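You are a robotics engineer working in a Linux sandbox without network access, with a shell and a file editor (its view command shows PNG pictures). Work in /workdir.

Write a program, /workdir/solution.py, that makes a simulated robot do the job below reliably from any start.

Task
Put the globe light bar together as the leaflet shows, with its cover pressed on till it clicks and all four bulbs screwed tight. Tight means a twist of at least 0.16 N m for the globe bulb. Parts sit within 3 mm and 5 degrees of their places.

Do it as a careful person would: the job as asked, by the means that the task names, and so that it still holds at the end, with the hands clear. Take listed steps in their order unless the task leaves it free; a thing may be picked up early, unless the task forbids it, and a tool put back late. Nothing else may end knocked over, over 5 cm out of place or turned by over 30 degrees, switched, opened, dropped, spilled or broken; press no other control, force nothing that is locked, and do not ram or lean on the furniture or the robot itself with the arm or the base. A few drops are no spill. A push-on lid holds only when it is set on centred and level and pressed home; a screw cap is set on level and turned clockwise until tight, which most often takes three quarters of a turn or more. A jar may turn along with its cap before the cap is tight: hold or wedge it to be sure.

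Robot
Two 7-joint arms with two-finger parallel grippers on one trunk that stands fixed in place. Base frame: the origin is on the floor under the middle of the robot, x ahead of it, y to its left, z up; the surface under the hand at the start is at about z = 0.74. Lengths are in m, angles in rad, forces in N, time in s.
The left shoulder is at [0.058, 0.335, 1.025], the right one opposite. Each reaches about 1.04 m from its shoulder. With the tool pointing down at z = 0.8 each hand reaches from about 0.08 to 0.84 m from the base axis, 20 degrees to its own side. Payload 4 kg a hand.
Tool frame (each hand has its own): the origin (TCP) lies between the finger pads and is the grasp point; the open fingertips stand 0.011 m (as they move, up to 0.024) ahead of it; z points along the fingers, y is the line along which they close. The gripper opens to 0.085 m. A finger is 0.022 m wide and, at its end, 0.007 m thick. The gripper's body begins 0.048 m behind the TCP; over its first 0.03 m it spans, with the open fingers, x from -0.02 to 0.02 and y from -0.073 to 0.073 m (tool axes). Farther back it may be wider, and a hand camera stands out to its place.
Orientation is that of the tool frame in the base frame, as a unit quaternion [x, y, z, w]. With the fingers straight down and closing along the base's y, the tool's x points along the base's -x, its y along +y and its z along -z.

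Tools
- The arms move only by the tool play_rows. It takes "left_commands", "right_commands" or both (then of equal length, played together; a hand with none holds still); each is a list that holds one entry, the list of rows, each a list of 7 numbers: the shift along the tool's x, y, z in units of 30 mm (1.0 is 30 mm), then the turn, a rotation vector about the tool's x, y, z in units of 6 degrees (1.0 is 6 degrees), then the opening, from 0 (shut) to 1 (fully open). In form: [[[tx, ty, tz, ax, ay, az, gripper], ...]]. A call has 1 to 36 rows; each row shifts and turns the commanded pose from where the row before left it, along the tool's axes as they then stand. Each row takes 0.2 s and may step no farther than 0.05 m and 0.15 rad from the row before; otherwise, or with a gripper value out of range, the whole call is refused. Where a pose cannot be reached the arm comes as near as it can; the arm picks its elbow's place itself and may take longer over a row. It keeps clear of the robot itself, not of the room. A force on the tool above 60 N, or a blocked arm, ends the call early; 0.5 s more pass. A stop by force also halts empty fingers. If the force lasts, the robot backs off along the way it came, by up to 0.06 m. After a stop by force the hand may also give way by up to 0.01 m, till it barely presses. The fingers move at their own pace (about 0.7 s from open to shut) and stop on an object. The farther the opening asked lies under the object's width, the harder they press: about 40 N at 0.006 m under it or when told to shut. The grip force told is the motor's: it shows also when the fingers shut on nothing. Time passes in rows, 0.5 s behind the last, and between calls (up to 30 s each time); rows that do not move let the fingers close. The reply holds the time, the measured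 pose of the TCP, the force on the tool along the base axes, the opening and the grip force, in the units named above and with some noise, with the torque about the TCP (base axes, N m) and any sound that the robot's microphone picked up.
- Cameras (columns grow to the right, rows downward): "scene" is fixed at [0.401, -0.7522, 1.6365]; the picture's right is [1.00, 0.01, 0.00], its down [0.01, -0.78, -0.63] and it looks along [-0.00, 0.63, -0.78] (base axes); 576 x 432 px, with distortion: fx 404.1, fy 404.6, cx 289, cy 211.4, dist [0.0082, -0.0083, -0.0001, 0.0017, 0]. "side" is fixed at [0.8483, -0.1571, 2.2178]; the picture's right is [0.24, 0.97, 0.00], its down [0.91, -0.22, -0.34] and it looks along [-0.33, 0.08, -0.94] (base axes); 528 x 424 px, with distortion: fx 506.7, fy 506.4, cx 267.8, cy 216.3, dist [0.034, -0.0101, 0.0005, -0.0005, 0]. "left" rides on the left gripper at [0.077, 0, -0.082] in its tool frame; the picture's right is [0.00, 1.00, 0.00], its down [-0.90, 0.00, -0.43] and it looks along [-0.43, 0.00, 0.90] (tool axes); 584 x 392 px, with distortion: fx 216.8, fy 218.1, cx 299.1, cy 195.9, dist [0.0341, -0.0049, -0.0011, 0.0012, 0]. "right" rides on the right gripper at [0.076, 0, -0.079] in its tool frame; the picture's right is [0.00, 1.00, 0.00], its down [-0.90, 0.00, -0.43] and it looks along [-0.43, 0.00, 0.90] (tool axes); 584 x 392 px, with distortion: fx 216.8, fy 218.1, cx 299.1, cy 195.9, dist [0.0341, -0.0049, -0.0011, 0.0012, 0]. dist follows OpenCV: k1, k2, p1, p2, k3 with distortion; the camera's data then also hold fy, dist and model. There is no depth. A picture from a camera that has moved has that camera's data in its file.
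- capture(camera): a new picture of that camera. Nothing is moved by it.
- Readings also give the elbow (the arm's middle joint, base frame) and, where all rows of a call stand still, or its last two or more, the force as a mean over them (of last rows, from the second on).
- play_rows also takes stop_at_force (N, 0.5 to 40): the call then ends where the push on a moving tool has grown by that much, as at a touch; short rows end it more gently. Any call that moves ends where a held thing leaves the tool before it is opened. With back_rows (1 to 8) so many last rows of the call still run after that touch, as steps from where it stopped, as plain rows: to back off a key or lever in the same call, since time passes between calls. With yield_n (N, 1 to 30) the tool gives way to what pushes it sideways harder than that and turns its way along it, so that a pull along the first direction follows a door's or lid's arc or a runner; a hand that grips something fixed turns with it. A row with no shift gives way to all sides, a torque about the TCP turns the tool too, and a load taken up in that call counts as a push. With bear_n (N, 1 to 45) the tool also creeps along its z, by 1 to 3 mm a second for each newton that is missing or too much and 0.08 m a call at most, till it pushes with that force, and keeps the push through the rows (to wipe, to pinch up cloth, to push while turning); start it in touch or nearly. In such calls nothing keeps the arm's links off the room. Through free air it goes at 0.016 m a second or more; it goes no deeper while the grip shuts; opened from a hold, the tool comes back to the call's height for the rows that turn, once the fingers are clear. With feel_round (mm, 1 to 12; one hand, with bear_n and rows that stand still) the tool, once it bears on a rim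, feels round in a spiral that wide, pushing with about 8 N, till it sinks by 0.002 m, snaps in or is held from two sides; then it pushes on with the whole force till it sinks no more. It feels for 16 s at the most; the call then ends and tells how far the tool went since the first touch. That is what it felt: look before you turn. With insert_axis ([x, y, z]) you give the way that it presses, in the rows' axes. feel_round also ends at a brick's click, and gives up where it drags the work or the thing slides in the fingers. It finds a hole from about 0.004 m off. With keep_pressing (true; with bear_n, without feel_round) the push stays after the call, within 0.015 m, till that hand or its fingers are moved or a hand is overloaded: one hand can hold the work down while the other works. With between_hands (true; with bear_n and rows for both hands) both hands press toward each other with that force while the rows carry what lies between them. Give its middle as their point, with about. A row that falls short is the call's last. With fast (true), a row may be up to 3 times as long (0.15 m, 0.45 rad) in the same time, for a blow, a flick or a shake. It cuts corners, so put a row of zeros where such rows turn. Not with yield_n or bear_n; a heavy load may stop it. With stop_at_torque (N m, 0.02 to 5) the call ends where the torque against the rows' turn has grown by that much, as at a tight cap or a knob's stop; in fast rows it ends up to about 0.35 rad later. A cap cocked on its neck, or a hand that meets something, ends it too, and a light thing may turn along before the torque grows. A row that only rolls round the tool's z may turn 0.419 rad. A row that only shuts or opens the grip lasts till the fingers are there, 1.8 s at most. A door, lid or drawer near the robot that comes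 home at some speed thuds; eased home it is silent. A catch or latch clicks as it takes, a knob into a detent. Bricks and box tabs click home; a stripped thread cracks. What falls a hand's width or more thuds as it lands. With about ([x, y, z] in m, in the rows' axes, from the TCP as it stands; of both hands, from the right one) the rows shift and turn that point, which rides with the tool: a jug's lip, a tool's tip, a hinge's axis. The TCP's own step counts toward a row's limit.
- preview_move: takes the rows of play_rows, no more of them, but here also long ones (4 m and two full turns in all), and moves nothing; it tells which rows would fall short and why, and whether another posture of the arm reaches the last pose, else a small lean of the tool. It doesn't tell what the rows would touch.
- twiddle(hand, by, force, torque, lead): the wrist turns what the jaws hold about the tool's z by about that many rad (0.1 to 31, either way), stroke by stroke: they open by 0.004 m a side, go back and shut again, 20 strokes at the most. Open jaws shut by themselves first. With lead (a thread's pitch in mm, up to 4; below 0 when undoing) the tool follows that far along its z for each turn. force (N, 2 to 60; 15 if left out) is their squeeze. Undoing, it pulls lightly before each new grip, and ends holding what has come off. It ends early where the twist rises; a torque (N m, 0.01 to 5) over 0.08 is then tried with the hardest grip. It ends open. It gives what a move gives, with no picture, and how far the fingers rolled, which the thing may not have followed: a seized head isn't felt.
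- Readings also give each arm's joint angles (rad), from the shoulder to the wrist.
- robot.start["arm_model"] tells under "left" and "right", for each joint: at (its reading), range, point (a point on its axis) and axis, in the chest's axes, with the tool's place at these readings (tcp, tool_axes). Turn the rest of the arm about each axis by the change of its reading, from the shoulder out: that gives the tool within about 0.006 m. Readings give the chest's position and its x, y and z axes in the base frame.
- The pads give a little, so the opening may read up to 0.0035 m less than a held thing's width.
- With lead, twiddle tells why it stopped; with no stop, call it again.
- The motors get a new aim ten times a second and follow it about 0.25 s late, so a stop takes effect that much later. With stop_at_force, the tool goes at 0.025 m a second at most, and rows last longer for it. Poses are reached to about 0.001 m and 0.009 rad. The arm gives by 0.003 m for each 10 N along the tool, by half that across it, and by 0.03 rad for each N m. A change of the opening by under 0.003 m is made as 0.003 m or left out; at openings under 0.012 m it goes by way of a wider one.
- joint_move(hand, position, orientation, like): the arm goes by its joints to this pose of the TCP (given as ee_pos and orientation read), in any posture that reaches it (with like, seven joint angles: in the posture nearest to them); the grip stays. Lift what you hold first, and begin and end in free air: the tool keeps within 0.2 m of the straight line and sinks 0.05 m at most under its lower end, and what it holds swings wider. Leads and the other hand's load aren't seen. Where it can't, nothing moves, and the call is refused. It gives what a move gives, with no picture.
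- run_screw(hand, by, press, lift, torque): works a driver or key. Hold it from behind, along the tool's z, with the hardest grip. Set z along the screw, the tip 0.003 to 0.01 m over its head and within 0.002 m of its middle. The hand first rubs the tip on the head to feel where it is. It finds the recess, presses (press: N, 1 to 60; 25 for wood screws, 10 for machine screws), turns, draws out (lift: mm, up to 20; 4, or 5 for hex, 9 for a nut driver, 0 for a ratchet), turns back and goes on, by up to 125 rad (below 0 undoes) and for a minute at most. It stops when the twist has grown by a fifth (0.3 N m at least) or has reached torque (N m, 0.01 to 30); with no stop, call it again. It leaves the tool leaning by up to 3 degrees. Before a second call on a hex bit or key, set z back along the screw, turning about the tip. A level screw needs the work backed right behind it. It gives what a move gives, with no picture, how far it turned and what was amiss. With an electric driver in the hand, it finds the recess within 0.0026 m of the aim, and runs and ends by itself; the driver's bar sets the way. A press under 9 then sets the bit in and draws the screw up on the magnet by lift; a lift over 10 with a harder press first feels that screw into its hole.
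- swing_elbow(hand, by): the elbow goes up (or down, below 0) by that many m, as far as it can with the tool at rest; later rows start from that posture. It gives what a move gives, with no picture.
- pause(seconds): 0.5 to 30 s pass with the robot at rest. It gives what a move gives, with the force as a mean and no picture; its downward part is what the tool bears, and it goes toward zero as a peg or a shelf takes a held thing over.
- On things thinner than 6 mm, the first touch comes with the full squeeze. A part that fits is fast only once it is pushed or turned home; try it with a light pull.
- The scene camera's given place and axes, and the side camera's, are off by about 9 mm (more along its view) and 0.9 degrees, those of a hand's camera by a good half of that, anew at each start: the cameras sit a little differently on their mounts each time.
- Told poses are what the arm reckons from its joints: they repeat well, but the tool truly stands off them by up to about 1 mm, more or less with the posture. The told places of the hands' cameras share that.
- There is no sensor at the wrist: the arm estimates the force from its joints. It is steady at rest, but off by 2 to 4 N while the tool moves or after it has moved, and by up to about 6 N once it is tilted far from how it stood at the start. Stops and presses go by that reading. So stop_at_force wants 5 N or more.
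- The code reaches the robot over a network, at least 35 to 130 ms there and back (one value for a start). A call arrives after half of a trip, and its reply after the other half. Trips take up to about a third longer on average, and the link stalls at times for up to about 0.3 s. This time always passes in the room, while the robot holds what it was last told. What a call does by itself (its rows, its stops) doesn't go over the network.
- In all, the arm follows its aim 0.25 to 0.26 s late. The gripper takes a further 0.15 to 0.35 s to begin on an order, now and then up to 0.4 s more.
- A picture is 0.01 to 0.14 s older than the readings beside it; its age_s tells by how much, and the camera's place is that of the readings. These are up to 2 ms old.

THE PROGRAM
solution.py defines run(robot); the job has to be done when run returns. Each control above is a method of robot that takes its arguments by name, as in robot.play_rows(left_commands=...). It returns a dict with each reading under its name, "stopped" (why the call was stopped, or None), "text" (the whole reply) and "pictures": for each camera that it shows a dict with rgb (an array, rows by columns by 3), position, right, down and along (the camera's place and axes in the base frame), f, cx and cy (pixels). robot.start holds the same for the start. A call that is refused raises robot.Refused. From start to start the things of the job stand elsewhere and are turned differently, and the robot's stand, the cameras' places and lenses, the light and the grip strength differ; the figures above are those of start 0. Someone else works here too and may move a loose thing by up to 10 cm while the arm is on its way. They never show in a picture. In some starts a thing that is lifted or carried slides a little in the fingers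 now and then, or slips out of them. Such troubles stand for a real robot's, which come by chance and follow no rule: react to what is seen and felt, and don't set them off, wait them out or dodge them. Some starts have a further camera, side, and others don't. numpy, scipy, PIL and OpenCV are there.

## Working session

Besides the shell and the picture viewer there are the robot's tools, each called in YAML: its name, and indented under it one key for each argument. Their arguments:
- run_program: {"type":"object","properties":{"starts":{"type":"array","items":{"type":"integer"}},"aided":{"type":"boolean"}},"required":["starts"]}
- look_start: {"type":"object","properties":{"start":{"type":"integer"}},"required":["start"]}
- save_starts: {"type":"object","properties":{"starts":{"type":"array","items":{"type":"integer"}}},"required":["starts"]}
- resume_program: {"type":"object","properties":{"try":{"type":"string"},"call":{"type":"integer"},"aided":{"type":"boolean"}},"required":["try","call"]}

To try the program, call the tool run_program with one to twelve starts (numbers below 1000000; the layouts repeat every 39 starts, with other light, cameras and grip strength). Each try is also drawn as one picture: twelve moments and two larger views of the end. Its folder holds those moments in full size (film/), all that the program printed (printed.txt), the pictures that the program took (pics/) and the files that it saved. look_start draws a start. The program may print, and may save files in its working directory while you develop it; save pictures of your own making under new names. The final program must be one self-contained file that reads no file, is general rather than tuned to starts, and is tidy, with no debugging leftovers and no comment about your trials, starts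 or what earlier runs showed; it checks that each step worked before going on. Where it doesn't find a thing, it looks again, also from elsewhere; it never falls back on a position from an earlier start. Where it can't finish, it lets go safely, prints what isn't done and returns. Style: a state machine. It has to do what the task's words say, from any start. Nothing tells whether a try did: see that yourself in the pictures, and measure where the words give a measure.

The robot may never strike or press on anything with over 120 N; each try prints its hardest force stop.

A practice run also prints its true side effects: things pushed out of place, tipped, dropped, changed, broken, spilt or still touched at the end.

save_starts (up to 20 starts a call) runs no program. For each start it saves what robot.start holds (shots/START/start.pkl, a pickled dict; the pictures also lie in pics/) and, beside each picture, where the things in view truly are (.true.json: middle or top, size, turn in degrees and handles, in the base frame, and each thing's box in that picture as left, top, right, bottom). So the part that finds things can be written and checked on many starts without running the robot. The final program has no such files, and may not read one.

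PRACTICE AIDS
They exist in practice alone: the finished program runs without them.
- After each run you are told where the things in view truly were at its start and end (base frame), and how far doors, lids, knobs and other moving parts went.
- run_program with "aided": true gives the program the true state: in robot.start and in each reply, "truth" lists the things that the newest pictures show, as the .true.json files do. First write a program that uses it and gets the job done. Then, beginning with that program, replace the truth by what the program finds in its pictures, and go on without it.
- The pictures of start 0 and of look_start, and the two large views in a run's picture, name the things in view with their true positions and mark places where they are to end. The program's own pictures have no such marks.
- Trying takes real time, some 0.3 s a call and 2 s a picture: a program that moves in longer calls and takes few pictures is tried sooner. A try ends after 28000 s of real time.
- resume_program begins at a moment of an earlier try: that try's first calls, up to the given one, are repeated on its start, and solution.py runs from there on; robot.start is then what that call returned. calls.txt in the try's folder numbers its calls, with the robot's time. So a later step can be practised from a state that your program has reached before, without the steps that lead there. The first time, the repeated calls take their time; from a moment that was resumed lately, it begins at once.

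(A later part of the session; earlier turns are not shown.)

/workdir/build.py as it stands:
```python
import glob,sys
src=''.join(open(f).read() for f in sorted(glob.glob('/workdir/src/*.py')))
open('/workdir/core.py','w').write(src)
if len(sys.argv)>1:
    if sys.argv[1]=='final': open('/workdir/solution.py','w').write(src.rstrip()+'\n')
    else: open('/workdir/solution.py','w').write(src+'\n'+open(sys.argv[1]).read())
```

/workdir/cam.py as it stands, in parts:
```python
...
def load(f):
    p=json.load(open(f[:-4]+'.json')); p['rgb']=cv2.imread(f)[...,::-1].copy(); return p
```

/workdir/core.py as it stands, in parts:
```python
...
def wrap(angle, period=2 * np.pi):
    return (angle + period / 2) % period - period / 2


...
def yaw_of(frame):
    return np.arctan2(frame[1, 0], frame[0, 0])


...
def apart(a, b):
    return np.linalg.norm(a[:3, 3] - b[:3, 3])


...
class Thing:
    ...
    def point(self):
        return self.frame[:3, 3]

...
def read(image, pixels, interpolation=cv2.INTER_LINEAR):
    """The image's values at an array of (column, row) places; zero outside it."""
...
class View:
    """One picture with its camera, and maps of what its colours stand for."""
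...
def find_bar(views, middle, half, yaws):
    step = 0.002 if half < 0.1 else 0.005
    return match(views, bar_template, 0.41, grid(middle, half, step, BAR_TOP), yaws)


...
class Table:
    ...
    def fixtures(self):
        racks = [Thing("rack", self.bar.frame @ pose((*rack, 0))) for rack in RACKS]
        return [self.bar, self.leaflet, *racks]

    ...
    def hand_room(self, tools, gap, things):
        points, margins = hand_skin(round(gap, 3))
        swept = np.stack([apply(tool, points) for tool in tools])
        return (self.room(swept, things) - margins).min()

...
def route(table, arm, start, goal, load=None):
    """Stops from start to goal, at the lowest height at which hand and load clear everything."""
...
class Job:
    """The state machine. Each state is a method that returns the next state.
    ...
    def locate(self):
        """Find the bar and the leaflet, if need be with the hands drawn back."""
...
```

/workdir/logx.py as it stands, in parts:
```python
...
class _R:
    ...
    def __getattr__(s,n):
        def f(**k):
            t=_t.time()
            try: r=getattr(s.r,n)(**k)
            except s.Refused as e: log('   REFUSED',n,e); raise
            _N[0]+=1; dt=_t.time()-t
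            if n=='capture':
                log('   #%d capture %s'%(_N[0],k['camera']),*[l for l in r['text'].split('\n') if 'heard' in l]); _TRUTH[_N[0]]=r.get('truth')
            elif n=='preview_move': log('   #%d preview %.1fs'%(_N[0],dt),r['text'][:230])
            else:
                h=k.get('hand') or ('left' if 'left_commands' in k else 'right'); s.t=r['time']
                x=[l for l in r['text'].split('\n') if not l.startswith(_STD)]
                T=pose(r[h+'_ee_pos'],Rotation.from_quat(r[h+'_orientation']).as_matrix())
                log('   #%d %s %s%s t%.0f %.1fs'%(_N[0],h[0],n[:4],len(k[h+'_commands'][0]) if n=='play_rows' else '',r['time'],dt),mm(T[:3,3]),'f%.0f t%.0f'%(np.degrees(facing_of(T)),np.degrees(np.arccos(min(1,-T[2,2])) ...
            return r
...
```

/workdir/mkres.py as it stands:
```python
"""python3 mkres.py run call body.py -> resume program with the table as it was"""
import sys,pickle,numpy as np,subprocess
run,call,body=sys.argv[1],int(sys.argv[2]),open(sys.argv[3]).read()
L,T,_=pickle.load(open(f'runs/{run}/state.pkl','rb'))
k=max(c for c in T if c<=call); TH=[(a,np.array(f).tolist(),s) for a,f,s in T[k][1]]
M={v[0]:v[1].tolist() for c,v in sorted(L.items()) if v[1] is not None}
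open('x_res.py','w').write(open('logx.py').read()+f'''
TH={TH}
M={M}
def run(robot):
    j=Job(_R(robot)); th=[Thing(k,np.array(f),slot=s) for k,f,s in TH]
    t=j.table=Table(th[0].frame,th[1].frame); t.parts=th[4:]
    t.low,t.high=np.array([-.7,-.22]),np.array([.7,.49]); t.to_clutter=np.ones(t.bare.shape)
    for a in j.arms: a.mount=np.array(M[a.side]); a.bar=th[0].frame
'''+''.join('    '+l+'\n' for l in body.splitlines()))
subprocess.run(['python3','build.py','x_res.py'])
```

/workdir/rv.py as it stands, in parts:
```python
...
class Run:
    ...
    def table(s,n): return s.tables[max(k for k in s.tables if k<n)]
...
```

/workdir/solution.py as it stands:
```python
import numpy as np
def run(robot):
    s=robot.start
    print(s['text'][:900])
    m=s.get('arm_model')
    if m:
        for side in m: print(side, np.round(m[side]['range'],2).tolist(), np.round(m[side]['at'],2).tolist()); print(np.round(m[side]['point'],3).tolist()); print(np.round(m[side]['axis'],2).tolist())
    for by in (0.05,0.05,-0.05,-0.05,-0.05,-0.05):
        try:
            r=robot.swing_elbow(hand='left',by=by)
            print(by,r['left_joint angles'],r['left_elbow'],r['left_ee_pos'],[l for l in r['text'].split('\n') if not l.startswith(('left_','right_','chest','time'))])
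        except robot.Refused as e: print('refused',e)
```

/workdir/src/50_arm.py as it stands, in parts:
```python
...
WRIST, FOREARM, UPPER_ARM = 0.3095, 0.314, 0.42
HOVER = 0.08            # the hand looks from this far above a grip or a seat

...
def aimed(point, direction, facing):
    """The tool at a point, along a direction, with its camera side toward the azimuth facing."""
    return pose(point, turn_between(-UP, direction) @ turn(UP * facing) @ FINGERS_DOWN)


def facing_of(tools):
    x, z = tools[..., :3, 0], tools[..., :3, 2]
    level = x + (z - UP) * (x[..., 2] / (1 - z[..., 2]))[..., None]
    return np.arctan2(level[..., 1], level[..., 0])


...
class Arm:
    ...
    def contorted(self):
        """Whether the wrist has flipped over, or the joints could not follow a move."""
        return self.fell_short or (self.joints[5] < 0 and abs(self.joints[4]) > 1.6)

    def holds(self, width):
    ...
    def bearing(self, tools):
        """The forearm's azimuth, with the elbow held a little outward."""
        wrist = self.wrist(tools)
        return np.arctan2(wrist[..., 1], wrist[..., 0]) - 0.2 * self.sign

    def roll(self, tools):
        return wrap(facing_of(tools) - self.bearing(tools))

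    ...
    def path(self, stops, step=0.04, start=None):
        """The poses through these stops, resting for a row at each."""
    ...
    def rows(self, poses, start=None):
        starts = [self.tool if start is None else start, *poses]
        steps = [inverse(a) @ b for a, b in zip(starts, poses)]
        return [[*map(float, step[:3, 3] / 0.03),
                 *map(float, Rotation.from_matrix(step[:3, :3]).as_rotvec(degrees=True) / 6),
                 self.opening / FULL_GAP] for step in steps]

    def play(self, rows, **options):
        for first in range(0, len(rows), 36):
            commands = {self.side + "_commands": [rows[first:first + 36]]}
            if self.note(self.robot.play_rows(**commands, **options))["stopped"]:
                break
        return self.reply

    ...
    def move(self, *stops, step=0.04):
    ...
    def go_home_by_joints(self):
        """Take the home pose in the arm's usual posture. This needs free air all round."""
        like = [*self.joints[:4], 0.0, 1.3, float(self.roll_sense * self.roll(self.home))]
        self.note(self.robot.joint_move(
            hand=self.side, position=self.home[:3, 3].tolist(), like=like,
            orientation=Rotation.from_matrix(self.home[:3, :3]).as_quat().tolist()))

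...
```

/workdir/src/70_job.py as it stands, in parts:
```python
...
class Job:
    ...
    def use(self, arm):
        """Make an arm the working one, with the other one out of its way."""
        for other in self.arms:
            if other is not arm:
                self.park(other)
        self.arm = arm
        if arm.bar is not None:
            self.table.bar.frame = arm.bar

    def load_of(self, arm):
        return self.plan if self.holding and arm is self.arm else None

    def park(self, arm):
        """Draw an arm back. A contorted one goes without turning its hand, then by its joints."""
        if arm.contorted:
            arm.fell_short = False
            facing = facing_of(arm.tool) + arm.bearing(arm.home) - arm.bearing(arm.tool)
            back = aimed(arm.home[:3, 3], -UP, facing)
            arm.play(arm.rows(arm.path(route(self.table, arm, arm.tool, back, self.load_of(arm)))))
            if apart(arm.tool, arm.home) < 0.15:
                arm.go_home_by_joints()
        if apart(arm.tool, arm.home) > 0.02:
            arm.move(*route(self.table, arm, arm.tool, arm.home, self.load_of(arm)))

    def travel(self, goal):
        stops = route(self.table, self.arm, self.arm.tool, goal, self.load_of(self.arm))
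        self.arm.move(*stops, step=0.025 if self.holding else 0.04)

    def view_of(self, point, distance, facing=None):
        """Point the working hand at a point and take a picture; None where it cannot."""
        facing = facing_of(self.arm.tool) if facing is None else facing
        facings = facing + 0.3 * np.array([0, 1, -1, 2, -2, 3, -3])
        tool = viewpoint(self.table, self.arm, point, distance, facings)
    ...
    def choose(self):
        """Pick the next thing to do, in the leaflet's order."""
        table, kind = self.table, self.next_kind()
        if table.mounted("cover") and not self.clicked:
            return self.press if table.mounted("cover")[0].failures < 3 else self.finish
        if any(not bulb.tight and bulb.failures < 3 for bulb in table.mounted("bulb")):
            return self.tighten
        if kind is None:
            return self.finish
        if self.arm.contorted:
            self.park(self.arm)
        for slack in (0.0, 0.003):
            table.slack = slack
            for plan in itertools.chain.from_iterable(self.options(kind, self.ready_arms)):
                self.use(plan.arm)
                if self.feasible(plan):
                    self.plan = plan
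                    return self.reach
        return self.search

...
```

```bash
cd /workdir && cat ed.py && python3 - <<'EOF'
import re
def sub(f,a,b):
    s=open(f).read(); assert s.count(a)==1,(f,a,s.count(a)); open(f,'w').write(s.replace(a,b))
sub('src/50_arm.py','''        """Whether the wrist has flipped over, or the joints could not follow a move."""
        return self.fell_short or (self.joints[5] < 0 and abs(self.joints[4]) > 1.6)
''','''        """Whether shoulder or wrist has flipped over, or the joints could not follow a move."""
        flipped_wrist = self.joints[5] < 0 and abs(self.joints[4]) > 1.6
        return self.fell_short or flipped_wrist or abs(self.joints[0]) > 1.6
''')
sub('src/50_arm.py','''        like = [*self.joints[:4], 0.0, 1.3, float(self.roll_sense * self.roll(self.home))]
''','''        like = [*USUAL_POSTURE, float(self.roll_sense * self.roll(self.home))]
''')
sub('src/50_arm.py','''HOVER = 0.08 ''','''USUAL_POSTURE = (0.0, 0.1, 0.0, 1.8, 0.0, 1.3)      # elbow up; all joints but the last
HOVER = 0.08 ''')
sub('src/70_job.py','''            if other is not arm:
                self.park(other)
''','''            if other is not arm or other.contorted:
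                self.park(other)
''')
sub('src/70_job.py','''        """Draw an arm back. A contorted one goes without turning its hand, then by its joints."""
        if arm.contorted:
            arm.fell_short = False
            facing = facing_of(arm.tool) + arm.bearing(arm.home) - arm.bearing(arm.tool)
            back = aimed(arm.home[:3, 3], -UP, facing)
            arm.play(arm.rows(arm.path(route(self.table, arm, arm.tool, back, self.load_of(arm)))))
            if apart(arm.tool, arm.home) < 0.15:
                arm.go_home_by_joints()
        if apart(arm.tool, arm.home) > 0.02:
            arm.move(*route(self.table, arm, arm.tool, arm.home, self.load_of(arm)))
''','''        if arm.contorted:
            self.untwist(arm)
        if apart(arm.tool, arm.home) > 0.02:
            arm.move(*route(self.table, arm, arm.tool, arm.home, self.load_of(arm)))

    def untwist(self, arm):
        """Go home without turning the hand, straight if it cannot rise, and change posture there."""
        table, arm.fell_short = self.table, False
        facing = facing_of(arm.tool) + arm.bearing(arm.home) - arm.bearing(arm.tool)
        back = aimed(arm.home[:3, 3], -UP, facing)
        arm.play(arm.rows(arm.path(route(table, arm, arm.tool, back, self.load_of(arm)))))
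        straight = arm.path([back])
        if (apart(arm.tool, back) > 0.15 and arm.tool[2, 3] > TABLE + 0.18
                and table.hand_room(straight, arm.gap, table.fixtures()) > 0.02):
            arm.play(arm.rows(straight))
        if apart(arm.tool, back) < 0.15:
            arm.go_home_by_joints()
''')
sub('src/70_job.py','''        if self.arm.contorted:
            self.park(self.arm)
        for slack''','''        for slack''')
sub('logx.py',"r[h+'_joint angles'][4:]","r[h+'_joint angles']")
EOF
grep -n "contorted\|self.park" src/*.py; awk 'length>100{print FILENAME": "FNR}' src/*.py; ls runs/025_start109 | head -20
```

```text
def sub(p,*pairs):
    p='/workdir/src/'+p; s=open(p).read()
    for a,b in zip(pairs[::2],pairs[1::2]):
        assert s.count(a)==1,(p,a,s.count(a)); s=s.replace(a,b)
    open(p,'w').write(s)
def method(p,name,text):
    """replace a def (method or function) by name"""
    import re
    p='/workdir/src/'+p; s=open(p).read()
    m=re.search(r'^( *)def %s\('%name,s,re.M); ind=m.group(1)
    e=re.search(r'\n+(?=^ {0,%d}[^ \n)])|\n+\Z'%len(ind),s[m.end():],re.M)
    s=s[:m.start()]+text.strip('\n')+s[m.end()+e.start():]
    open(p,'w').write(s)
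src/50_arm.py:73:    def contorted(self):
src/70_job.py:60:            if other is not arm or other.contorted:
src/70_job.py:61:                self.park(other)
src/70_job.py:70:        if arm.contorted:
src/70_job.py:102:            self.park(self.arm)
src/70_job.py:545:        if self.table is not None and arm.contorted:
src/70_job.py:546:            self.park(arm)
src/70_job.py:561:                self.park(arm)
src/70_job.py: 76
calls.txt
cams.json
film
film.png
log.txt
pics
printed.txt
solution.py
state.pkl
```

```bash
cd /workdir && python3 - <<'EOF'
from ed import sub
sub('70_job.py','"""Go home without turning the hand, straight if it cannot rise, and change posture there."""','"""Go home without turning the hand, straight if it cannot rise; there, change posture."""')
s=open('mkres.py').read().replace("a.mount=np.array(M[a.side])","a.mount=np.array(M.get(a.side,np.eye(4)))")
open('mkres.py','w').write(s)
open('b_stuck.py','w').write('''a=j.arms[1]; j.arm=a; a.fell_short=True
j.park(a)
print(a.joints, a.tool[:3,3].round(3), a.contorted)
print(open('log.txt').read())
''')
EOF
python3 mkres.py 025_start109 22 b_stuck.py; awk 'length>100{print FILENAME": "FNR}' src/*.py
```

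```text
(no output)
```

resume_program:
  try: "025_start109"
  call: 22

```text
start 109: the program crashed; ended at 44 s after 0 calls; force stops 0; side effects: none; picture: runs/027_start109/film.png
truly, at the start (base frame, m): porcelain lampholder middle [0.486, 0.449, 0.762], turned -42.0 degrees; brass sleeve middle [0.409, 0.24, 0.753], turned 102.0 degrees; porcelain lampholder middle [0.352, 0.27, 0.762], turned -94.0 degrees; brass sleeve middle [0.335, 0.457, 0.753], turned 57.0 degrees; porcelain lampholder middle [0.319, -0.01, 0.762], turned -169.0 degrees; brass sleeve middle [0.475, -0.208, 0.753], turned 12.0 degrees; porcelain lampholder middle [0.328, -0.206, 0.762], turned 178.0 degrees; brass sleeve middle [0.326, -0.287, 0.753], turned -25.0 degrees; chrome cover middle [0.398, -0.015, 0.75], turned -91.0 degrees; globe bulb middle [0.456, 0.131, 0.785], turned -142.0 degrees; globe bulb middle [0.679, 0.452, 0.76], turned 179.0 degrees; globe bulb middle [0.603, -0.048, 0.76], turned -82.0 degrees; globe bulb middle [0.532, -0.418, 0.76], turned 117.0 degrees; light bar leaflet middle [0.8, 0.078, 0.873], turned -101.0 degrees
truly, at the end (base frame, m): porcelain lampholder middle [0.486, 0.449, 0.762], turned -42.0 degrees; brass sleeve middle [0.409, 0.24, 0.753], turned 102.0 degrees; porcelain lampholder middle [0.352, 0.27, 0.762], turned -94.0 degrees; brass sleeve middle [0.335, 0.457, 0.753], turned 57.0 degrees; porcelain lampholder middle [0.319, -0.01, 0.762], turned -169.0 degrees; brass sleeve middle [0.475, -0.208, 0.753], turned 12.0 degrees; porcelain lampholder middle [0.328, -0.206, 0.762], turned 178.0 degrees; brass sleeve middle [0.326, -0.287, 0.753], turned -25.0 degrees; chrome cover middle [0.398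, -0.015, 0.75], turned -91.0 degrees; globe bulb middle [0.456, 0.131, 0.785], turned -142.0 degrees; globe bulb middle [0.679, 0.452, 0.76], turned 179.0 degrees; globe bulb middle [0.603, -0.048, 0.76], turned -82.0 degrees; globe bulb middle [0.532, -0.418, 0.76], turned 117.0 degrees; light bar leaflet middle [0.8, 0.078, 0.873], turned -101.0 degrees
Traceback (most recent call last):
  File "solution.py", line 2171, in run
    j=Job(_R(robot)); th=[Thing(k,np.array(f),slot=s) for k,f,s in TH]
  File "solution.py", line 1527, in __init__
    self.arms = [Arm(robot, side, self.sounds) for side in ("right", "left")]
                 ~~~^^^^^^^^^^^^^^^^^^^^^^^^^^
  File "solution.py", line 1086, in __init__
    self.camera = local(self.tool, robot.start["pictures"][side]["position"])
                                   ~~~~~~~~~~~~~~~~~~~~~~~^^^^^^
KeyError: 'right'
```

```bash
cd /workdir && python3 - <<'EOF'
s=open('mkres.py').read().replace("def run(robot):\n    j=Job","def run(robot):\n    robot.start['pictures']={{s:robot.capture(camera=s)['pictures'][s] for s in ('left','right')}}\n    j=Job")
open('mkres.py','w').write(s)
EOF
python3 mkres.py 025_start109 22 b_stuck.py; tail -14 solution.py | cut -c1-150
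```

```text
    print('calls',_N[0],'real %.0f'%(_t.time()-_T0))

TH=[('bar', [[0.007610946134147811, 0.9999710363300245, 0.0, 0.48999999999998134], [-0.9999710363300245, 0.007610946134147811, 0.0, 0.0549999999999771
M={'right': [[0.9999633986125989, 0.0019545662429246552, -0.008329532156294523, 0.0036609780899291133], [-0.0020004337483806246, 0.9999828638458239, -
def run(robot):
    robot.start['pictures']={s:robot.capture(camera=s)['pictures'][s] for s in ('left','right')}
    j=Job(_R(robot)); th=[Thing(k,np.array(f),slot=s) for k,f,s in TH]
    t=j.table=Table(th[0].frame,th[1].frame); t.parts=th[4:]
    t.low,t.high=np.array([-.7,-.22]),np.array([.7,.49]); t.to_clutter=np.ones(t.bare.shape)
    for a in j.arms: a.mount=np.array(M.get(a.side,np.eye(4))); a.bar=th[0].frame
    a=j.arms[1]; j.arm=a; a.fell_short=True
    j.park(a)
    print(a.joints, a.tool[:3,3].round(3), a.contorted)
    print(open('log.txt').read())
```

resume_program:
  try: "025_start109"
  call: 22

```text
start 109: the program ran to its end; ended at 57 s after 5 calls; force stops 0; side effects: none; picture: runs/028_start109/film.png
truly, at the start (base frame, m): porcelain lampholder middle [0.486, 0.449, 0.762], turned -42.0 degrees; brass sleeve middle [0.409, 0.24, 0.753], turned 102.0 degrees; porcelain lampholder middle [0.352, 0.27, 0.762], turned -94.0 degrees; brass sleeve middle [0.335, 0.457, 0.753], turned 57.0 degrees; porcelain lampholder middle [0.319, -0.01, 0.762], turned -169.0 degrees; brass sleeve middle [0.475, -0.208, 0.753], turned 12.0 degrees; porcelain lampholder middle [0.328, -0.206, 0.762], turned 178.0 degrees; brass sleeve middle [0.326, -0.287, 0.753], turned -25.0 degrees; chrome cover middle [0.398, -0.015, 0.75], turned -91.0 degrees; globe bulb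 middle [0.456, 0.131, 0.785], turned -142.0 degrees; globe bulb middle [0.679, 0.452, 0.76], turned 179.0 degrees; globe bulb middle [0.603, -0.048, 0.76], turned -82.0 degrees; globe bulb middle [0.532, -0.418, 0.76], turned 117.0 degrees; light bar leaflet middle [0.8, 0.078, 0.873], turned -101.0 degrees
truly, at the end (base frame, m): porcelain lampholder middle [0.486, 0.449, 0.762], turned -42.0 degrees; brass sleeve middle [0.409, 0.24, 0.753], turned 102.0 degrees; porcelain lampholder middle [0.352, 0.27, 0.762], turned -94.0 degrees; brass sleeve middle [0.335, 0.457, 0.753], turned 57.0 degrees; porcelain lampholder middle [0.319, -0.01, 0.762], turned -169.0 degrees; brass sleeve middle [0.475, -0.208, 0.753], turned 12.0 degrees; porcelain lampholder middle [0.328, -0.206, 0.762], turned 178.0 degrees; brass sleeve middle [0.326, -0.287, 0.753], turned -25.0 degrees; chrome cover middle [0.398, -0.015, 0.75], turned -91.0 degrees; globe bulb middle [0.456, 0.131, 0.785], turned -142.0 degrees; globe bulb middle [0.679, 0.452, 0.76], turned 179.0 degrees; globe bulb middle [0.603, -0.048, 0.76], turned -82.0 degrees; globe bulb middle [0.532, -0.418, 0.76], turned 117.0 degrees
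[0.061, 0.007, 0.232, 1.874, 0.0, 1.262, 2.168] [0.36 0.38 1.04] False
   #1 l play15 t45 0.6s 491.6 40.5 969.8 f-58 t1 F [0.7, -0.4, -0.9] gap 85.3 J [3.06, -1.009, 1.614, 1.384, 1.012, 1.625, -0.288]  left hand out of reach, approached as far as the arm can: row 1 (row 1: joint 1 at its end (1 is at the shoulder); short by 0.004 m and 0.0 rad) 
   #2 l play11 t48 1.8s 360.2 380.5 1039.3 f-14 t0 F [-0.1, -0.3, -0.5] gap 85.3 J [1.868, -0.826, 1.108, 1.894, 0.717, 1.667, -0.6]   
   #3 l join t57 5.7s 360.1 380.3 1039.9 f-114 t0 F [0.7, -1.4, -0.3] gap 85.3 J [0.061, 0.007, 0.232, 1.874, 0.0, 1.262, 2.168] {'position': [0.36, 0.38, 1.04], 'like': [0.0, 0.1, 0.0, 1.8, 0.0, 1.3, 1.9799425972351457], 'orientation': [-0.5403023058681398, 0.8414709848078964, 0.0, 0.0]}
```

save_starts:
  starts: [200,201,202,203,204,205,206,207,208,209,210,211,212,213,214,215,216,217,218,219]

```text
shots/200: start.pkl, pics/000_scene.true.json, pics/000_right.true.json, pics/000_left.true.json, pics/000_side.true.json
shots/201: start.pkl, pics/000_scene.true.json, pics/000_right.true.json, pics/000_left.true.json, pics/000_side.true.json
shots/202: start.pkl, pics/000_scene.true.json, pics/000_right.true.json, pics/000_left.true.json, pics/000_side.true.json
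shots/203: start.pkl, pics/000_scene.true.json, pics/000_right.true.json, pics/000_left.true.json, pics/000_side.true.json
shots/204: start.pkl, pics/000_scene.true.json, pics/000_right.true.json, pics/000_left.true.json, pics/000_side.true.json
shots/205: start.pkl, pics/000_scene.true.json, pics/000_right.true.json, pics/000_left.true.json, pics/000_side.true.json
shots/206: start.pkl, pics/000_scene.true.json, pics/000_right.true.json, pics/000_left.true.json, pics/000_side.true.json
shots/207: start.pkl, pics/000_scene.true.json, pics/000_right.true.json, pics/000_left.true.json, pics/000_side.true.json
shots/208: start.pkl, pics/000_scene.true.json, pics/000_right.true.json, pics/000_left.true.json, pics/000_side.true.json
shots/209: start.pkl, pics/000_scene.true.json, pics/000_right.true.json, pics/000_left.true.json, pics/000_side.true.json
shots/210: start.pkl, pics/000_scene.true.json, pics/000_right.true.json, pics/000_left.true.json, pics/000_side.true.json
shots/211: start.pkl, pics/000_scene.true.json, pics/000_right.true.json, pics/000_left.true.json, pics/000_side.true.json
shots/212: start.pkl, pics/000_scene.true.json, pics/000_right.true.json, pics/000_left.true.json, pics/000_side.true.json
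shots/213: start.pkl, pics/000_scene.true.json, pics/000_right.true.json, pics/000_left.true.json, pics/000_side.true.json
shots/214: start.pkl, pics/000_scene.true.json, pics/000_right.true.json, pics/000_left.true.json, pics/000_side.true.json
shots/215: start.pkl, pics/000_scene.true.json, pics/000_right.true.json, pics/000_left.true.json, pics/000_side.true.json
shots/216: start.pkl, pics/000_scene.true.json, pics/000_right.true.json, pics/000_left.true.json, pics/000_side.true.json
shots/217: start.pkl, pics/000_scene.true.json, pics/000_right.true.json, pics/000_left.true.json, pics/000_side.true.json
shots/218: start.pkl, pics/000_scene.true.json, pics/000_right.true.json, pics/000_left.true.json, pics/000_side.true.json
shots/219: start.pkl, pics/000_scene.true.json, pics/000_right.true.json, pics/000_left.true.json, pics/000_side.true.json
```

save_starts:
  starts: [220,221,222,223,224,225,226,227,228,229,230,231,232,233,234,235,236,237,238,239]

```text
shots/220: start.pkl, pics/000_scene.true.json, pics/000_right.true.json, pics/000_left.true.json, pics/000_side.true.json
shots/221: start.pkl, pics/000_scene.true.json, pics/000_right.true.json, pics/000_left.true.json, pics/000_side.true.json
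shots/222: start.pkl, pics/000_scene.true.json, pics/000_right.true.json, pics/000_left.true.json, pics/000_side.true.json
shots/223: start.pkl, pics/000_scene.true.json, pics/000_right.true.json, pics/000_left.true.json, pics/000_side.true.json
shots/224: start.pkl, pics/000_scene.true.json, pics/000_right.true.json, pics/000_left.true.json, pics/000_side.true.json
shots/225: start.pkl, pics/000_scene.true.json, pics/000_right.true.json, pics/000_left.true.json, pics/000_side.true.json
shots/226: start.pkl, pics/000_scene.true.json, pics/000_right.true.json, pics/000_left.true.json, pics/000_side.true.json
shots/227: start.pkl, pics/000_scene.true.json, pics/000_right.true.json, pics/000_left.true.json, pics/000_side.true.json
shots/228: start.pkl, pics/000_scene.true.json, pics/000_right.true.json, pics/000_left.true.json, pics/000_side.true.json
shots/229: start.pkl, pics/000_scene.true.json, pics/000_right.true.json, pics/000_left.true.json, pics/000_side.true.json
shots/230: start.pkl, pics/000_scene.true.json, pics/000_right.true.json, pics/000_left.true.json, pics/000_side.true.json
shots/231: start.pkl, pics/000_scene.true.json, pics/000_right.true.json, pics/000_left.true.json, pics/000_side.true.json
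shots/232: start.pkl, pics/000_scene.true.json, pics/000_right.true.json, pics/000_left.true.json, pics/000_side.true.json
shots/233: start.pkl, pics/000_scene.true.json, pics/000_right.true.json, pics/000_left.true.json, pics/000_side.true.json
shots/234: start.pkl, pics/000_scene.true.json, pics/000_right.true.json, pics/000_left.true.json, pics/000_side.true.json
shots/235: start.pkl, pics/000_scene.true.json, pics/000_right.true.json, pics/000_left.true.json, pics/000_side.true.json
shots/236: start.pkl, pics/000_scene.true.json, pics/000_right.true.json, pics/000_left.true.json, pics/000_side.true.json
shots/237: start.pkl, pics/000_scene.true.json, pics/000_right.true.json, pics/000_left.true.json, pics/000_side.true.json
shots/238: start.pkl, pics/000_scene.true.json, pics/000_right.true.json, pics/000_left.true.json, pics/000_side.true.json
shots/239: start.pkl, pics/000_scene.true.json, pics/000_right.true.json, pics/000_left.true.json, pics/000_side.true.json
```

save_starts:
  starts: [240,241,242,243,244,245,246,247,248,249,250,251,252,253,254,255,256,257,258,259]

```text
shots/240: start.pkl, pics/000_scene.true.json, pics/000_right.true.json, pics/000_left.true.json, pics/000_side.true.json
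shots/241: start.pkl, pics/000_scene.true.json, pics/000_right.true.json, pics/000_left.true.json, pics/000_side.true.json
shots/242: start.pkl, pics/000_scene.true.json, pics/000_right.true.json, pics/000_left.true.json, pics/000_side.true.json
shots/243: start.pkl, pics/000_scene.true.json, pics/000_right.true.json, pics/000_left.true.json, pics/000_side.true.json
shots/244: start.pkl, pics/000_scene.true.json, pics/000_right.true.json, pics/000_left.true.json, pics/000_side.true.json
shots/245: start.pkl, pics/000_scene.true.json, pics/000_right.true.json, pics/000_left.true.json, pics/000_side.true.json
shots/246: start.pkl, pics/000_scene.true.json, pics/000_right.true.json, pics/000_left.true.json, pics/000_side.true.json
shots/247: start.pkl, pics/000_scene.true.json, pics/000_right.true.json, pics/000_left.true.json, pics/000_side.true.json
shots/248: start.pkl, pics/000_scene.true.json, pics/000_right.true.json, pics/000_left.true.json, pics/000_side.true.json
shots/249: start.pkl, pics/000_scene.true.json, pics/000_right.true.json, pics/000_left.true.json, pics/000_side.true.json
shots/250: start.pkl, pics/000_scene.true.json, pics/000_right.true.json, pics/000_left.true.json, pics/000_side.true.json
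shots/251: start.pkl, pics/000_scene.true.json, pics/000_right.true.json, pics/000_left.true.json, pics/000_side.true.json
shots/252: start.pkl, pics/000_scene.true.json, pics/000_right.true.json, pics/000_left.true.json, pics/000_side.true.json
shots/253: start.pkl, pics/000_scene.true.json, pics/000_right.true.json, pics/000_left.true.json, pics/000_side.true.json
shots/254: start.pkl, pics/000_scene.true.json, pics/000_right.true.json, pics/000_left.true.json, pics/000_side.true.json
shots/255: start.pkl, pics/000_scene.true.json, pics/000_right.true.json, pics/000_left.true.json, pics/000_side.true.json
shots/256: start.pkl, pics/000_scene.true.json, pics/000_right.true.json, pics/000_left.true.json, pics/000_side.true.json
shots/257: start.pkl, pics/000_scene.true.json, pics/000_right.true.json, pics/000_left.true.json, pics/000_side.true.json
shots/258: start.pkl, pics/000_scene.true.json, pics/000_right.true.json, pics/000_left.true.json, pics/000_side.true.json
shots/259: start.pkl, pics/000_scene.true.json, pics/000_right.true.json, pics/000_left.true.json, pics/000_side.true.json
```

```bash
cd /workdir && python3 build.py && cat > t_loc.py <<'EOF'
import pickle,glob,numpy as np,sys,json
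from core import *
class R:
    Refused=Exception
    def __init__(s,st): s.start=st
def go(n):
    s=pickle.load(open(f'shots/{n}/start.pkl','rb'))
    out=[]
    for drop in (False,True):
        st=dict(s); st['pictures']={k:v for k,v in s['pictures'].items() if not(drop and k=='side')}
        j=Job(R(st))
        try: r=j.locate().__name__
        except Exception as e: r='again'
        out.append((r,None if j.table is None else np.array([*j.table.bar.point[:2],np.degrees(yaw_of(j.table.bar.frame)),*j.table.leaflet.point[:2],np.degrees(yaw_of(j.table.leaflet.frame))])))
    odd=[a.side+str(a.joints) for a in j.arms if a.contorted or abs(a.joints[6])>2.85 or abs(a.joints[2])>1.7]
    return n,out,odd,'side' in s['pictures']
if __name__=='__main__':
    from multiprocessing import Pool
    ns=[int(a) for a in sys.argv[1:]]
    res={}
    with Pool(2) as p:
        for n,out,odd,side in p.imap(go,ns): res[n]=(out,odd,side)
    pickle.dump(res,open('loc.pkl','wb'))
    for n in ns:
        if n<39: continue
        out,odd,side=res[n]; ref=res[n%39][0][0][1]
        d=[None if o is None else np.abs(o-ref) for _,o in out]
        bad=[x is None or x[:2].max()>.02 or x[2]>2.5 or x[3:5].max()>.04 or x[5]>6 for x in d]
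        if any(bad) or odd or not side: print(n,n%39,'side' if side else 'noside',[r for r,_ in out],[None if x is None else x.round(3).tolist() for x,b in zip(d,bad) if b],odd)
    print('done')
EOF
OMP_NUM_THREADS=1 timeout 570 python3 t_loc.py $(seq 0 38) $(seq 200 259)
```

```text
200 5 side ['survey', 'survey'] [[0.365, 0.46, 183.529, 0.187, 0.253, 179.238]] []
202 7 side ['survey', 'survey'] [] ['left[2.468, -0.812, 1.468, 1.539, 0.812, 1.665, 2.196]']
230 35 side ['survey', 'survey'] [] ['left[0.859, 0.243, 1.063, 1.587, -0.213, 1.436, -2.923]']
239 5 side ['survey', 'survey'] [] ['left[2.391, -0.801, 1.422, 1.567, 0.796, 1.679, 2.218]']
240 6 side ['survey', 'again'] [None] []
246 12 side ['survey', 'survey'] [[0.0, 0.005, 0.0, 0.039, 0.05, 3.455]] []
254 20 side ['survey', 'survey'] [[0.0, 0.01, 0.0, 0.031, 0.124, 1.046], [0.385, 0.495, 2.292, 0.071, 0.232, 2.922]] []
257 23 side ['survey', 'survey'] [] ['left[2.33, -0.792, 1.389, 1.592, 0.782, 1.684, 2.239]']
done
```

```bash
cd /workdir && sed -n 1,80p src/30_find.py; cat src/10_view.py; grep -n "def calibrate" -A45 src/20_fit.py
```

```text
# ------------------------------------------------------------ finding things

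def grid(middle, half, step, height):
    ticks = np.arange(-half, half + step / 2, step)
    x, y = np.meshgrid(middle[0] + ticks, middle[1] + ticks, indexing="ij")
    return np.stack([x, y, np.full_like(x, TABLE + height)], -1)


def match(views, template, reach, points, yaws):
    """The best frame and score for a flat template, given as (map, region, weight) terms."""
    step = points[1, 0, 0] - points[0, 0, 0]
    border = int(reach / step)
    middle = points.mean((0, 1))
    wide = grid(middle, (len(points) // 2 + border) * step, step, middle[2] - TABLE)
    pixels = [view.project(wide) for view in views]
    sights = [read(view.clear, where) for view, where in zip(views, pixels)]
    x, y = grid((0, 0), border * step, step, 0).transpose(2, 0, 1)[:2]
    layers = {name: sum((2 * read(getattr(view, name), where) - 1) * sight
                        for view, where, sight in zip(views, pixels, sights)) / (sum(sights) + 0.2)
              for name, _, _ in template(x, y)}
    best = (-np.inf, None)
    for yaw in yaws:
        kernels = {name: 0 for name in layers}
        for name, region, weight in template(x * np.cos(yaw) + y * np.sin(yaw),
                                             y * np.cos(yaw) - x * np.sin(yaw)):
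            kernels[name] = kernels[name] + region * weight / region.sum()
        score = sum(cv2.matchTemplate(layers[name], kernel.astype(np.float32), cv2.TM_CCORR)
                    for name, kernel in kernels.items())
        i, j = np.unravel_index(score.argmax(), score.shape)
        if score[i, j] > best[0]:
            best = (score[i, j], flat_pose(*wide[i + border, j + border, :2], TABLE, yaw))
    return best[1], best[0]


def within(values, middle, half):
    return np.abs(np.abs(values) - middle) < half


def bar_template(u, v):
    racks = within(u, RACKS[1][0], 0.065) & within(v - RACKS[1][1], 0, 0.017)
    label = within(u, 0, 0.024) & within(v, 0, 0.008)
    return (("mat", within(u, 0, 0.185) & within(v, 0, 0.021), -0.25),
            ("mat", within(u, 0, 0.185) & within(v, 0.036, 0.009), 0.2),
            ("mat", racks, -0.15), ("warm", racks, 0.1), ("warm", label, 0.15),
            ("warm", within(np.abs(u) - 0.095, 0.0475, 0.012) & within(v, 0, 0.011), 0.1),
            ("warm", within(u, 0.095, 0.025) & within(v, 0, 0.02), -0.15))


def cover_template(u, v):
    from_hole = np.hypot(np.abs(np.abs(u) - 0.095) - 0.0475, v)
    plate = within(u, 0, 0.184) & within(v, 0, 0.026) & (from_hole > 0.016)
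    round_it = within(u, 0, 0.202) & within(v, 0, 0.044)
    return (("mat", plate, -0.35), ("pale", plate & (from_hole < 0.025), 0.25),
            ("pale", from_hole < 0.012, -0.25), ("warm", plate, -0.1),
            ("mat", round_it & (np.abs(v) > 0.032), 0.25),
            ("mat", round_it & (np.abs(u) > 0.19), 0.1))


def leaflet_template(u, v):
    return (("white", within(u, 0, 0.2) & within(v - 0.05, 0, 0.042), 0.4),
            ("mat", within(u, 0, 0.2) & within(v - 0.015, 0, 0.012), -0.15),
            ("mat", within(u, 0, 0.2) & within(v + 0.015, 0, 0.012), 0.25),
            ("mat", within(u, 0.24, 0.02) & within(v - 0.01, 0, 0.02), 0.2))


def find_bar(views, middle, half, yaws):
    step = 0.002 if half < 0.1 else 0.005
    return match(views, bar_template, 0.41, grid(middle, half, step, BAR_TOP), yaws)


def find_cover(views, middle, half):
    points = grid(middle, half, 0.003, COVER_HEIGHT)
    return match(views, cover_template, 0.21, points, np.arange(0, np.pi, 0.03))


def find_leaflet(views, bar):
    points = grid(apply(bar, (0, 0.17, 0)), 0.3, 0.006, 0)
    return match(views, leaflet_template, 0.27, points, yaw_of(bar) + np.arange(-0.7, 0.71, 0.04))


# ------------------------------------------------------------------ pictures

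MAT_COLOUR = np.array([62.0, 86.0, 62.0])


def ramp(values, low, high):
    return np.clip((values - low) / (high - low), 0, 1)


def blur(image, sigma):
    return cv2.GaussianBlur(image, (0, 0), sigma)


def read(image, pixels, interpolation=cv2.INTER_LINEAR):
    """The image's values at an array of (column, row) places; zero outside it."""
    count = np.size(pixels) // 2
    places = np.zeros((count // 512 + 1, 512, 2), np.float32)
    places.reshape(-1, 2)[:count] = np.reshape(pixels, (-1, 2))
    values = cv2.remap(image, places, None, interpolation).reshape(-1, *image.shape[2:])
    return values[:count].reshape(np.shape(pixels)[:-1] + image.shape[2:])


def colour_gains(image):
    """The factors that give the mat, the greenest wide area, its own colour."""
    pixels = blur(image, 1.5)[::4, ::4].reshape(-1, 3)
    pixels = pixels[(pixels.min(1) > 14) & (pixels.max(1) < 245)]
    if len(pixels) < 100:
        return np.ones(3, np.float32)
    green = np.log(pixels + 4) @ [-0.5, 1, -0.5]
    mat = np.median(pixels[green > np.percentile(green, 93) - 0.12], 0)
    return (MAT_COLOUR / mat).astype(np.float32)


class View:
    """One picture with its camera, and maps of what its colours stand for."""

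    def __init__(self, picture, mount=None, tool=None, gap=FULL_GAP):
        axes = np.column_stack([picture["right"], picture["down"], picture["along"]])
        self.told = pose(picture["position"], Rotation.from_matrix(axes).as_matrix())
        self.tool, self.gap = tool, gap
        self.lens = np.array([[picture["f"], 0, picture["cx"]],
                              [0, picture.get("fy", picture["f"]), picture["cy"]], [0, 0, 1]])
        self.dist = np.array(picture.get("dist", np.zeros(5)), float)
        raw = picture["rgb"].astype(np.float32)
        gains = colour_gains(raw)
        self.image = raw * gains
        red, green, blue = np.log(blur(self.image, 0.7) + 10).transpose(2, 0, 1)
        self.mat = ramp(np.minimum(green - red, green - blue), 0.08, 0.18)
        self.warm = ramp((red + green) / 2 - blue, 0.22, 0.45) * (1 - self.mat)
        self.layers = np.dstack([self.image, 100 * ramp((red + green) / 2 - blue, 0.1, 0.9)])
        self.pale = self.image.min(2) / min(170, 245 * gains.min())
        self.white = ramp(self.pale, 0.4, 0.8) * (1 - self.warm) * (1 - self.mat)
        self.remount(np.eye(4) if mount is None else mount)

    def remount(self, mount):
        """Set how far the camera truly sits from its told place, and mask the own hand."""
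        self.frame = self.told @ mount
        self.eye = self.frame[:3, 3]
        self.clear = np.zeros(self.mat.shape, np.float32)
        self.clear[3:-3, 3:-3] = 1
        if self.tool is not None:
            for low, high in hand_boxes(self.gap)[:9]:
                outline = self.project(apply(self.tool, corners(low, high)))
                hull = cv2.convexHull(np.round(outline).astype(np.int32))
                cv2.fillConvexPoly(self.clear, hull, 0)
            self.clear = cv2.erode(self.clear, np.ones((3, 3), np.uint8))

    def project(self, points, frame=None):
        q = local(self.frame if frame is None else frame, points)
        depth = np.maximum(q[..., 2], 1e-3)
        x, y = np.clip(q[..., 0] / depth, -9, 9), np.clip(q[..., 1] / depth, -9, 9)
        k1, k2, p1, p2, k3 = self.dist
        r2 = np.minimum(x * x + y * y, 4.0)
        radial = 1 + r2 * (k1 + r2 * (k2 + r2 * k3))
        u = x * radial + 2 * p1 * x * y + p2 * (r2 + 2 * x * x)
        v = y * radial + 2 * p2 * x * y + p1 * (r2 + 2 * y * y)
        return np.stack([u, v], -1) * np.diag(self.lens)[:2] + self.lens[:2, 2]

    def value(self, image, points):
        return read(image, self.project(points))

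    def shows(self, points, things=()):
        """Which points are in the picture, and hidden neither by the hand nor by these things."""
        shown = self.value(self.clear, points) > 0.99
        steps = 0.0015 * 1.45 ** np.arange(15)
        rays = points[shown][:, None] + steps[:, None] * unit(self.eye - points[shown])[:, None]
        rays[np.linalg.norm(self.eye - points[shown], axis=-1)[:, None] < steps] = self.eye
        shown[shown] = clearance(rays, things).min(-1, initial=1) > -0.0004
        return shown

    def scale(self, point):
        """Metres per pixel at a point."""
        return np.linalg.norm(point - self.eye) / self.lens[0, 0]


259:def calibrate(views, bar):
260-    """The camera's true mount and the bar's frame, from views of the bar from several sides."""
261-    traces = []
262-    for view in views:
263-        first = find_bar([view], bar[:3, 3], 0.04, yaw_of(bar) + np.arange(-0.06, 0.07, 0.02))[0]
264-        alone = fit("bar", first, [view], (0.002, 0.002, 0.005, 0.01, 0.01, 0.01))
265-        if alone.quality > 0.35 and alone.count > 100:
266-            trace = Trace("bar", alone.frame, view, (), 3)
267-            traces.append((trace, trace.nearest(np.zeros(len(trace.points)), 1.0)))
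268-    if len(traces) < 3:
269-        return None
270-
271-    def misses(values):
272-        return np.concatenate([
273-            np.sqrt(weights) * (trace.offsets(bar @ twist(values[:6]),
274-                                              trace.view.told @ twist(values[6:])) - wanted)
275-            for trace, (wanted, weights) in traces] + [3 * values / spread])
276-
277-    spread = np.array([0.03, 0.03, 0.0004, 0.001, 0.001, 0.1] + [0.01] * 3 + [0.02] * 3)
278-    values = least_squares(misses, np.zeros(12), x_scale=spread, loss="soft_l1").x
279-    return twist(values[6:]), bar @ twist(values[:6])
280-
281-
```

```bash
cd /workdir && python3 - <<'EOF'
import cv2,numpy as np
rows=[]
for n in (200,254,240):
    ims=[cv2.imread(f'shots/{n}/pics/000_{c}.png') for c in ('scene','left','right')]
    rows.append(np.hstack([cv2.resize(i,(int(i.shape[1]*340/i.shape[0]),340)) for i in ims]))
w=max(r.shape[1] for r in rows)
cv2.imwrite('m.png',np.vstack([np.pad(r,((0,0),(0,w-r.shape[1]),(0,0))) for r in rows]))
EOF
```

```text
(no output)
```

View /workdir/m.png

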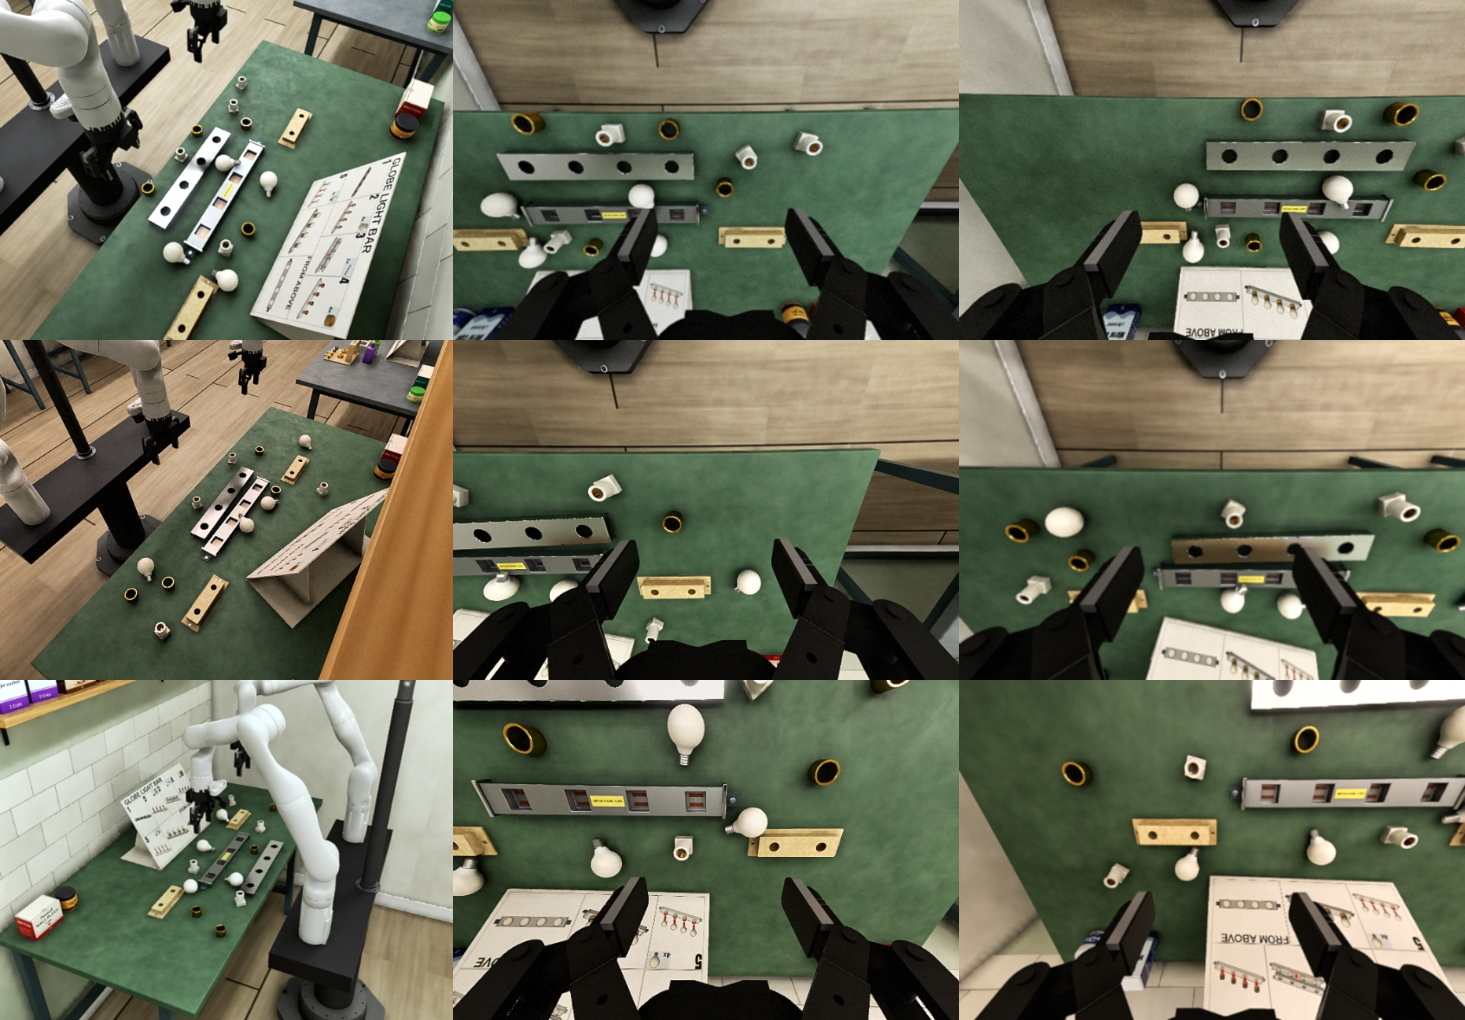

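```bash
cd /workdir && cat > t_loc2.py <<'EOF'
import pickle,numpy as np,sys
from core import *
from t_loc import R
ref=pickle.load(open('loc.pkl','rb'))
def go(n):
    s=pickle.load(open(f'shots/{n}/start.pkl','rb'))
    j=Job(R(s)); arms={a.side:a for a in j.arms}
    V={k:View(p,tool=arms[k].tool if k in arms else None) for k,p in s['pictures'].items()}
    r=ref[n%39][0][0][1]; out={}
    for name in ('left right scene side','left right scene','left right','scene'):
        vs=[V[k] for k in name.split()]
        b,sc=find_bar(vs,(0.5,0),0.6,np.arange(0,2*np.pi,0.04))
        ok=np.linalg.norm(b[:2,3]-r[:2])<0.03 and abs(wrap(yaw_of(b)-np.radians(r[2])))<.1
        out[name]=(ok,sc,b)
    return n,out
if __name__=='__main__':
    from multiprocessing import Pool
    with Pool(2) as p: res=dict(p.imap(go,[int(a) for a in sys.argv[1:]]))
    pickle.dump(res,open('loc2.pkl','wb'))
    for name in next(iter(res.values())):
        g=sorted(v[name][1] for v in res.values() if v[name][0]); 
        print(name,'| right: n',len(g),'lowest',np.round(g[:8],2),'median %.2f'%np.median(g),'| wrong:',[(n,round(float(v[name][1]),2),v[name][2][:2,3].round(2).tolist(),round(np.degrees(yaw_of(v[name][2])))) for n,v in res.items() if not v[name][0]][:12])
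    print(np.array([ref[n][0][0][1] for n in range(39)]).min(0).round(2),np.array([ref[n][0][0][1] for n in range(39)]).max(0).round(2))
EOF
time OMP_NUM_THREADS=1 timeout 570 python3 t_loc2.py $(seq 0 38) $(seq 200 259)
```

```text
left right scene side | right: n 99 lowest [0.41 0.44 0.45 0.46 0.46 0.47 0.47 0.47] median 0.60 | wrong: []
left right scene | right: n 96 lowest [0.41 0.43 0.44 0.44 0.44 0.48 0.5  0.51] median 0.63 | wrong: [(200, 0.42, [1.05, 0.46], 94), (240, 0.38, [0.2, 0.27], 89), (254, 0.48, [1.07, 0.54], -92)]
left right | right: n 99 lowest [0.41 0.44 0.48 0.51 0.54 0.55 0.56 0.56] median 0.70 | wrong: []
scene | right: n 77 lowest [0.33 0.37 0.42 0.43 0.44 0.44 0.46 0.49] median 0.65 | wrong: [(1, 0.51, [0.91, 0.58], -90), (16, 0.52, [0.93, 0.12], -90), (19, 0.58, [0.53, 0.0], -90), (27, 0.68, [0.63, 0.03], -90), (29, 0.72, [0.58, -0.14], -90), (30, 0.37, [1.0, 0.53], -67), (31, 0.6, [0.49, 0.09], -90), (206, 0.54, [0.63, 0.05], -90), (211, 0.47, [1.02, 0.04], -90), (215, 0.64, [0.66, 0.02], -90), (216, 0.52, [1.04, 0.19], -90), (218, 0.67, [0.54, 0.0], -90)]
[   0.48   -0.46 -135.4     0.61   -0.57 -140.58] [  0.69   0.1  -89.56   0.9    0.19 -73.07]
real	1m47.817s
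user	3m28.089s
sys	0m2.958s
```

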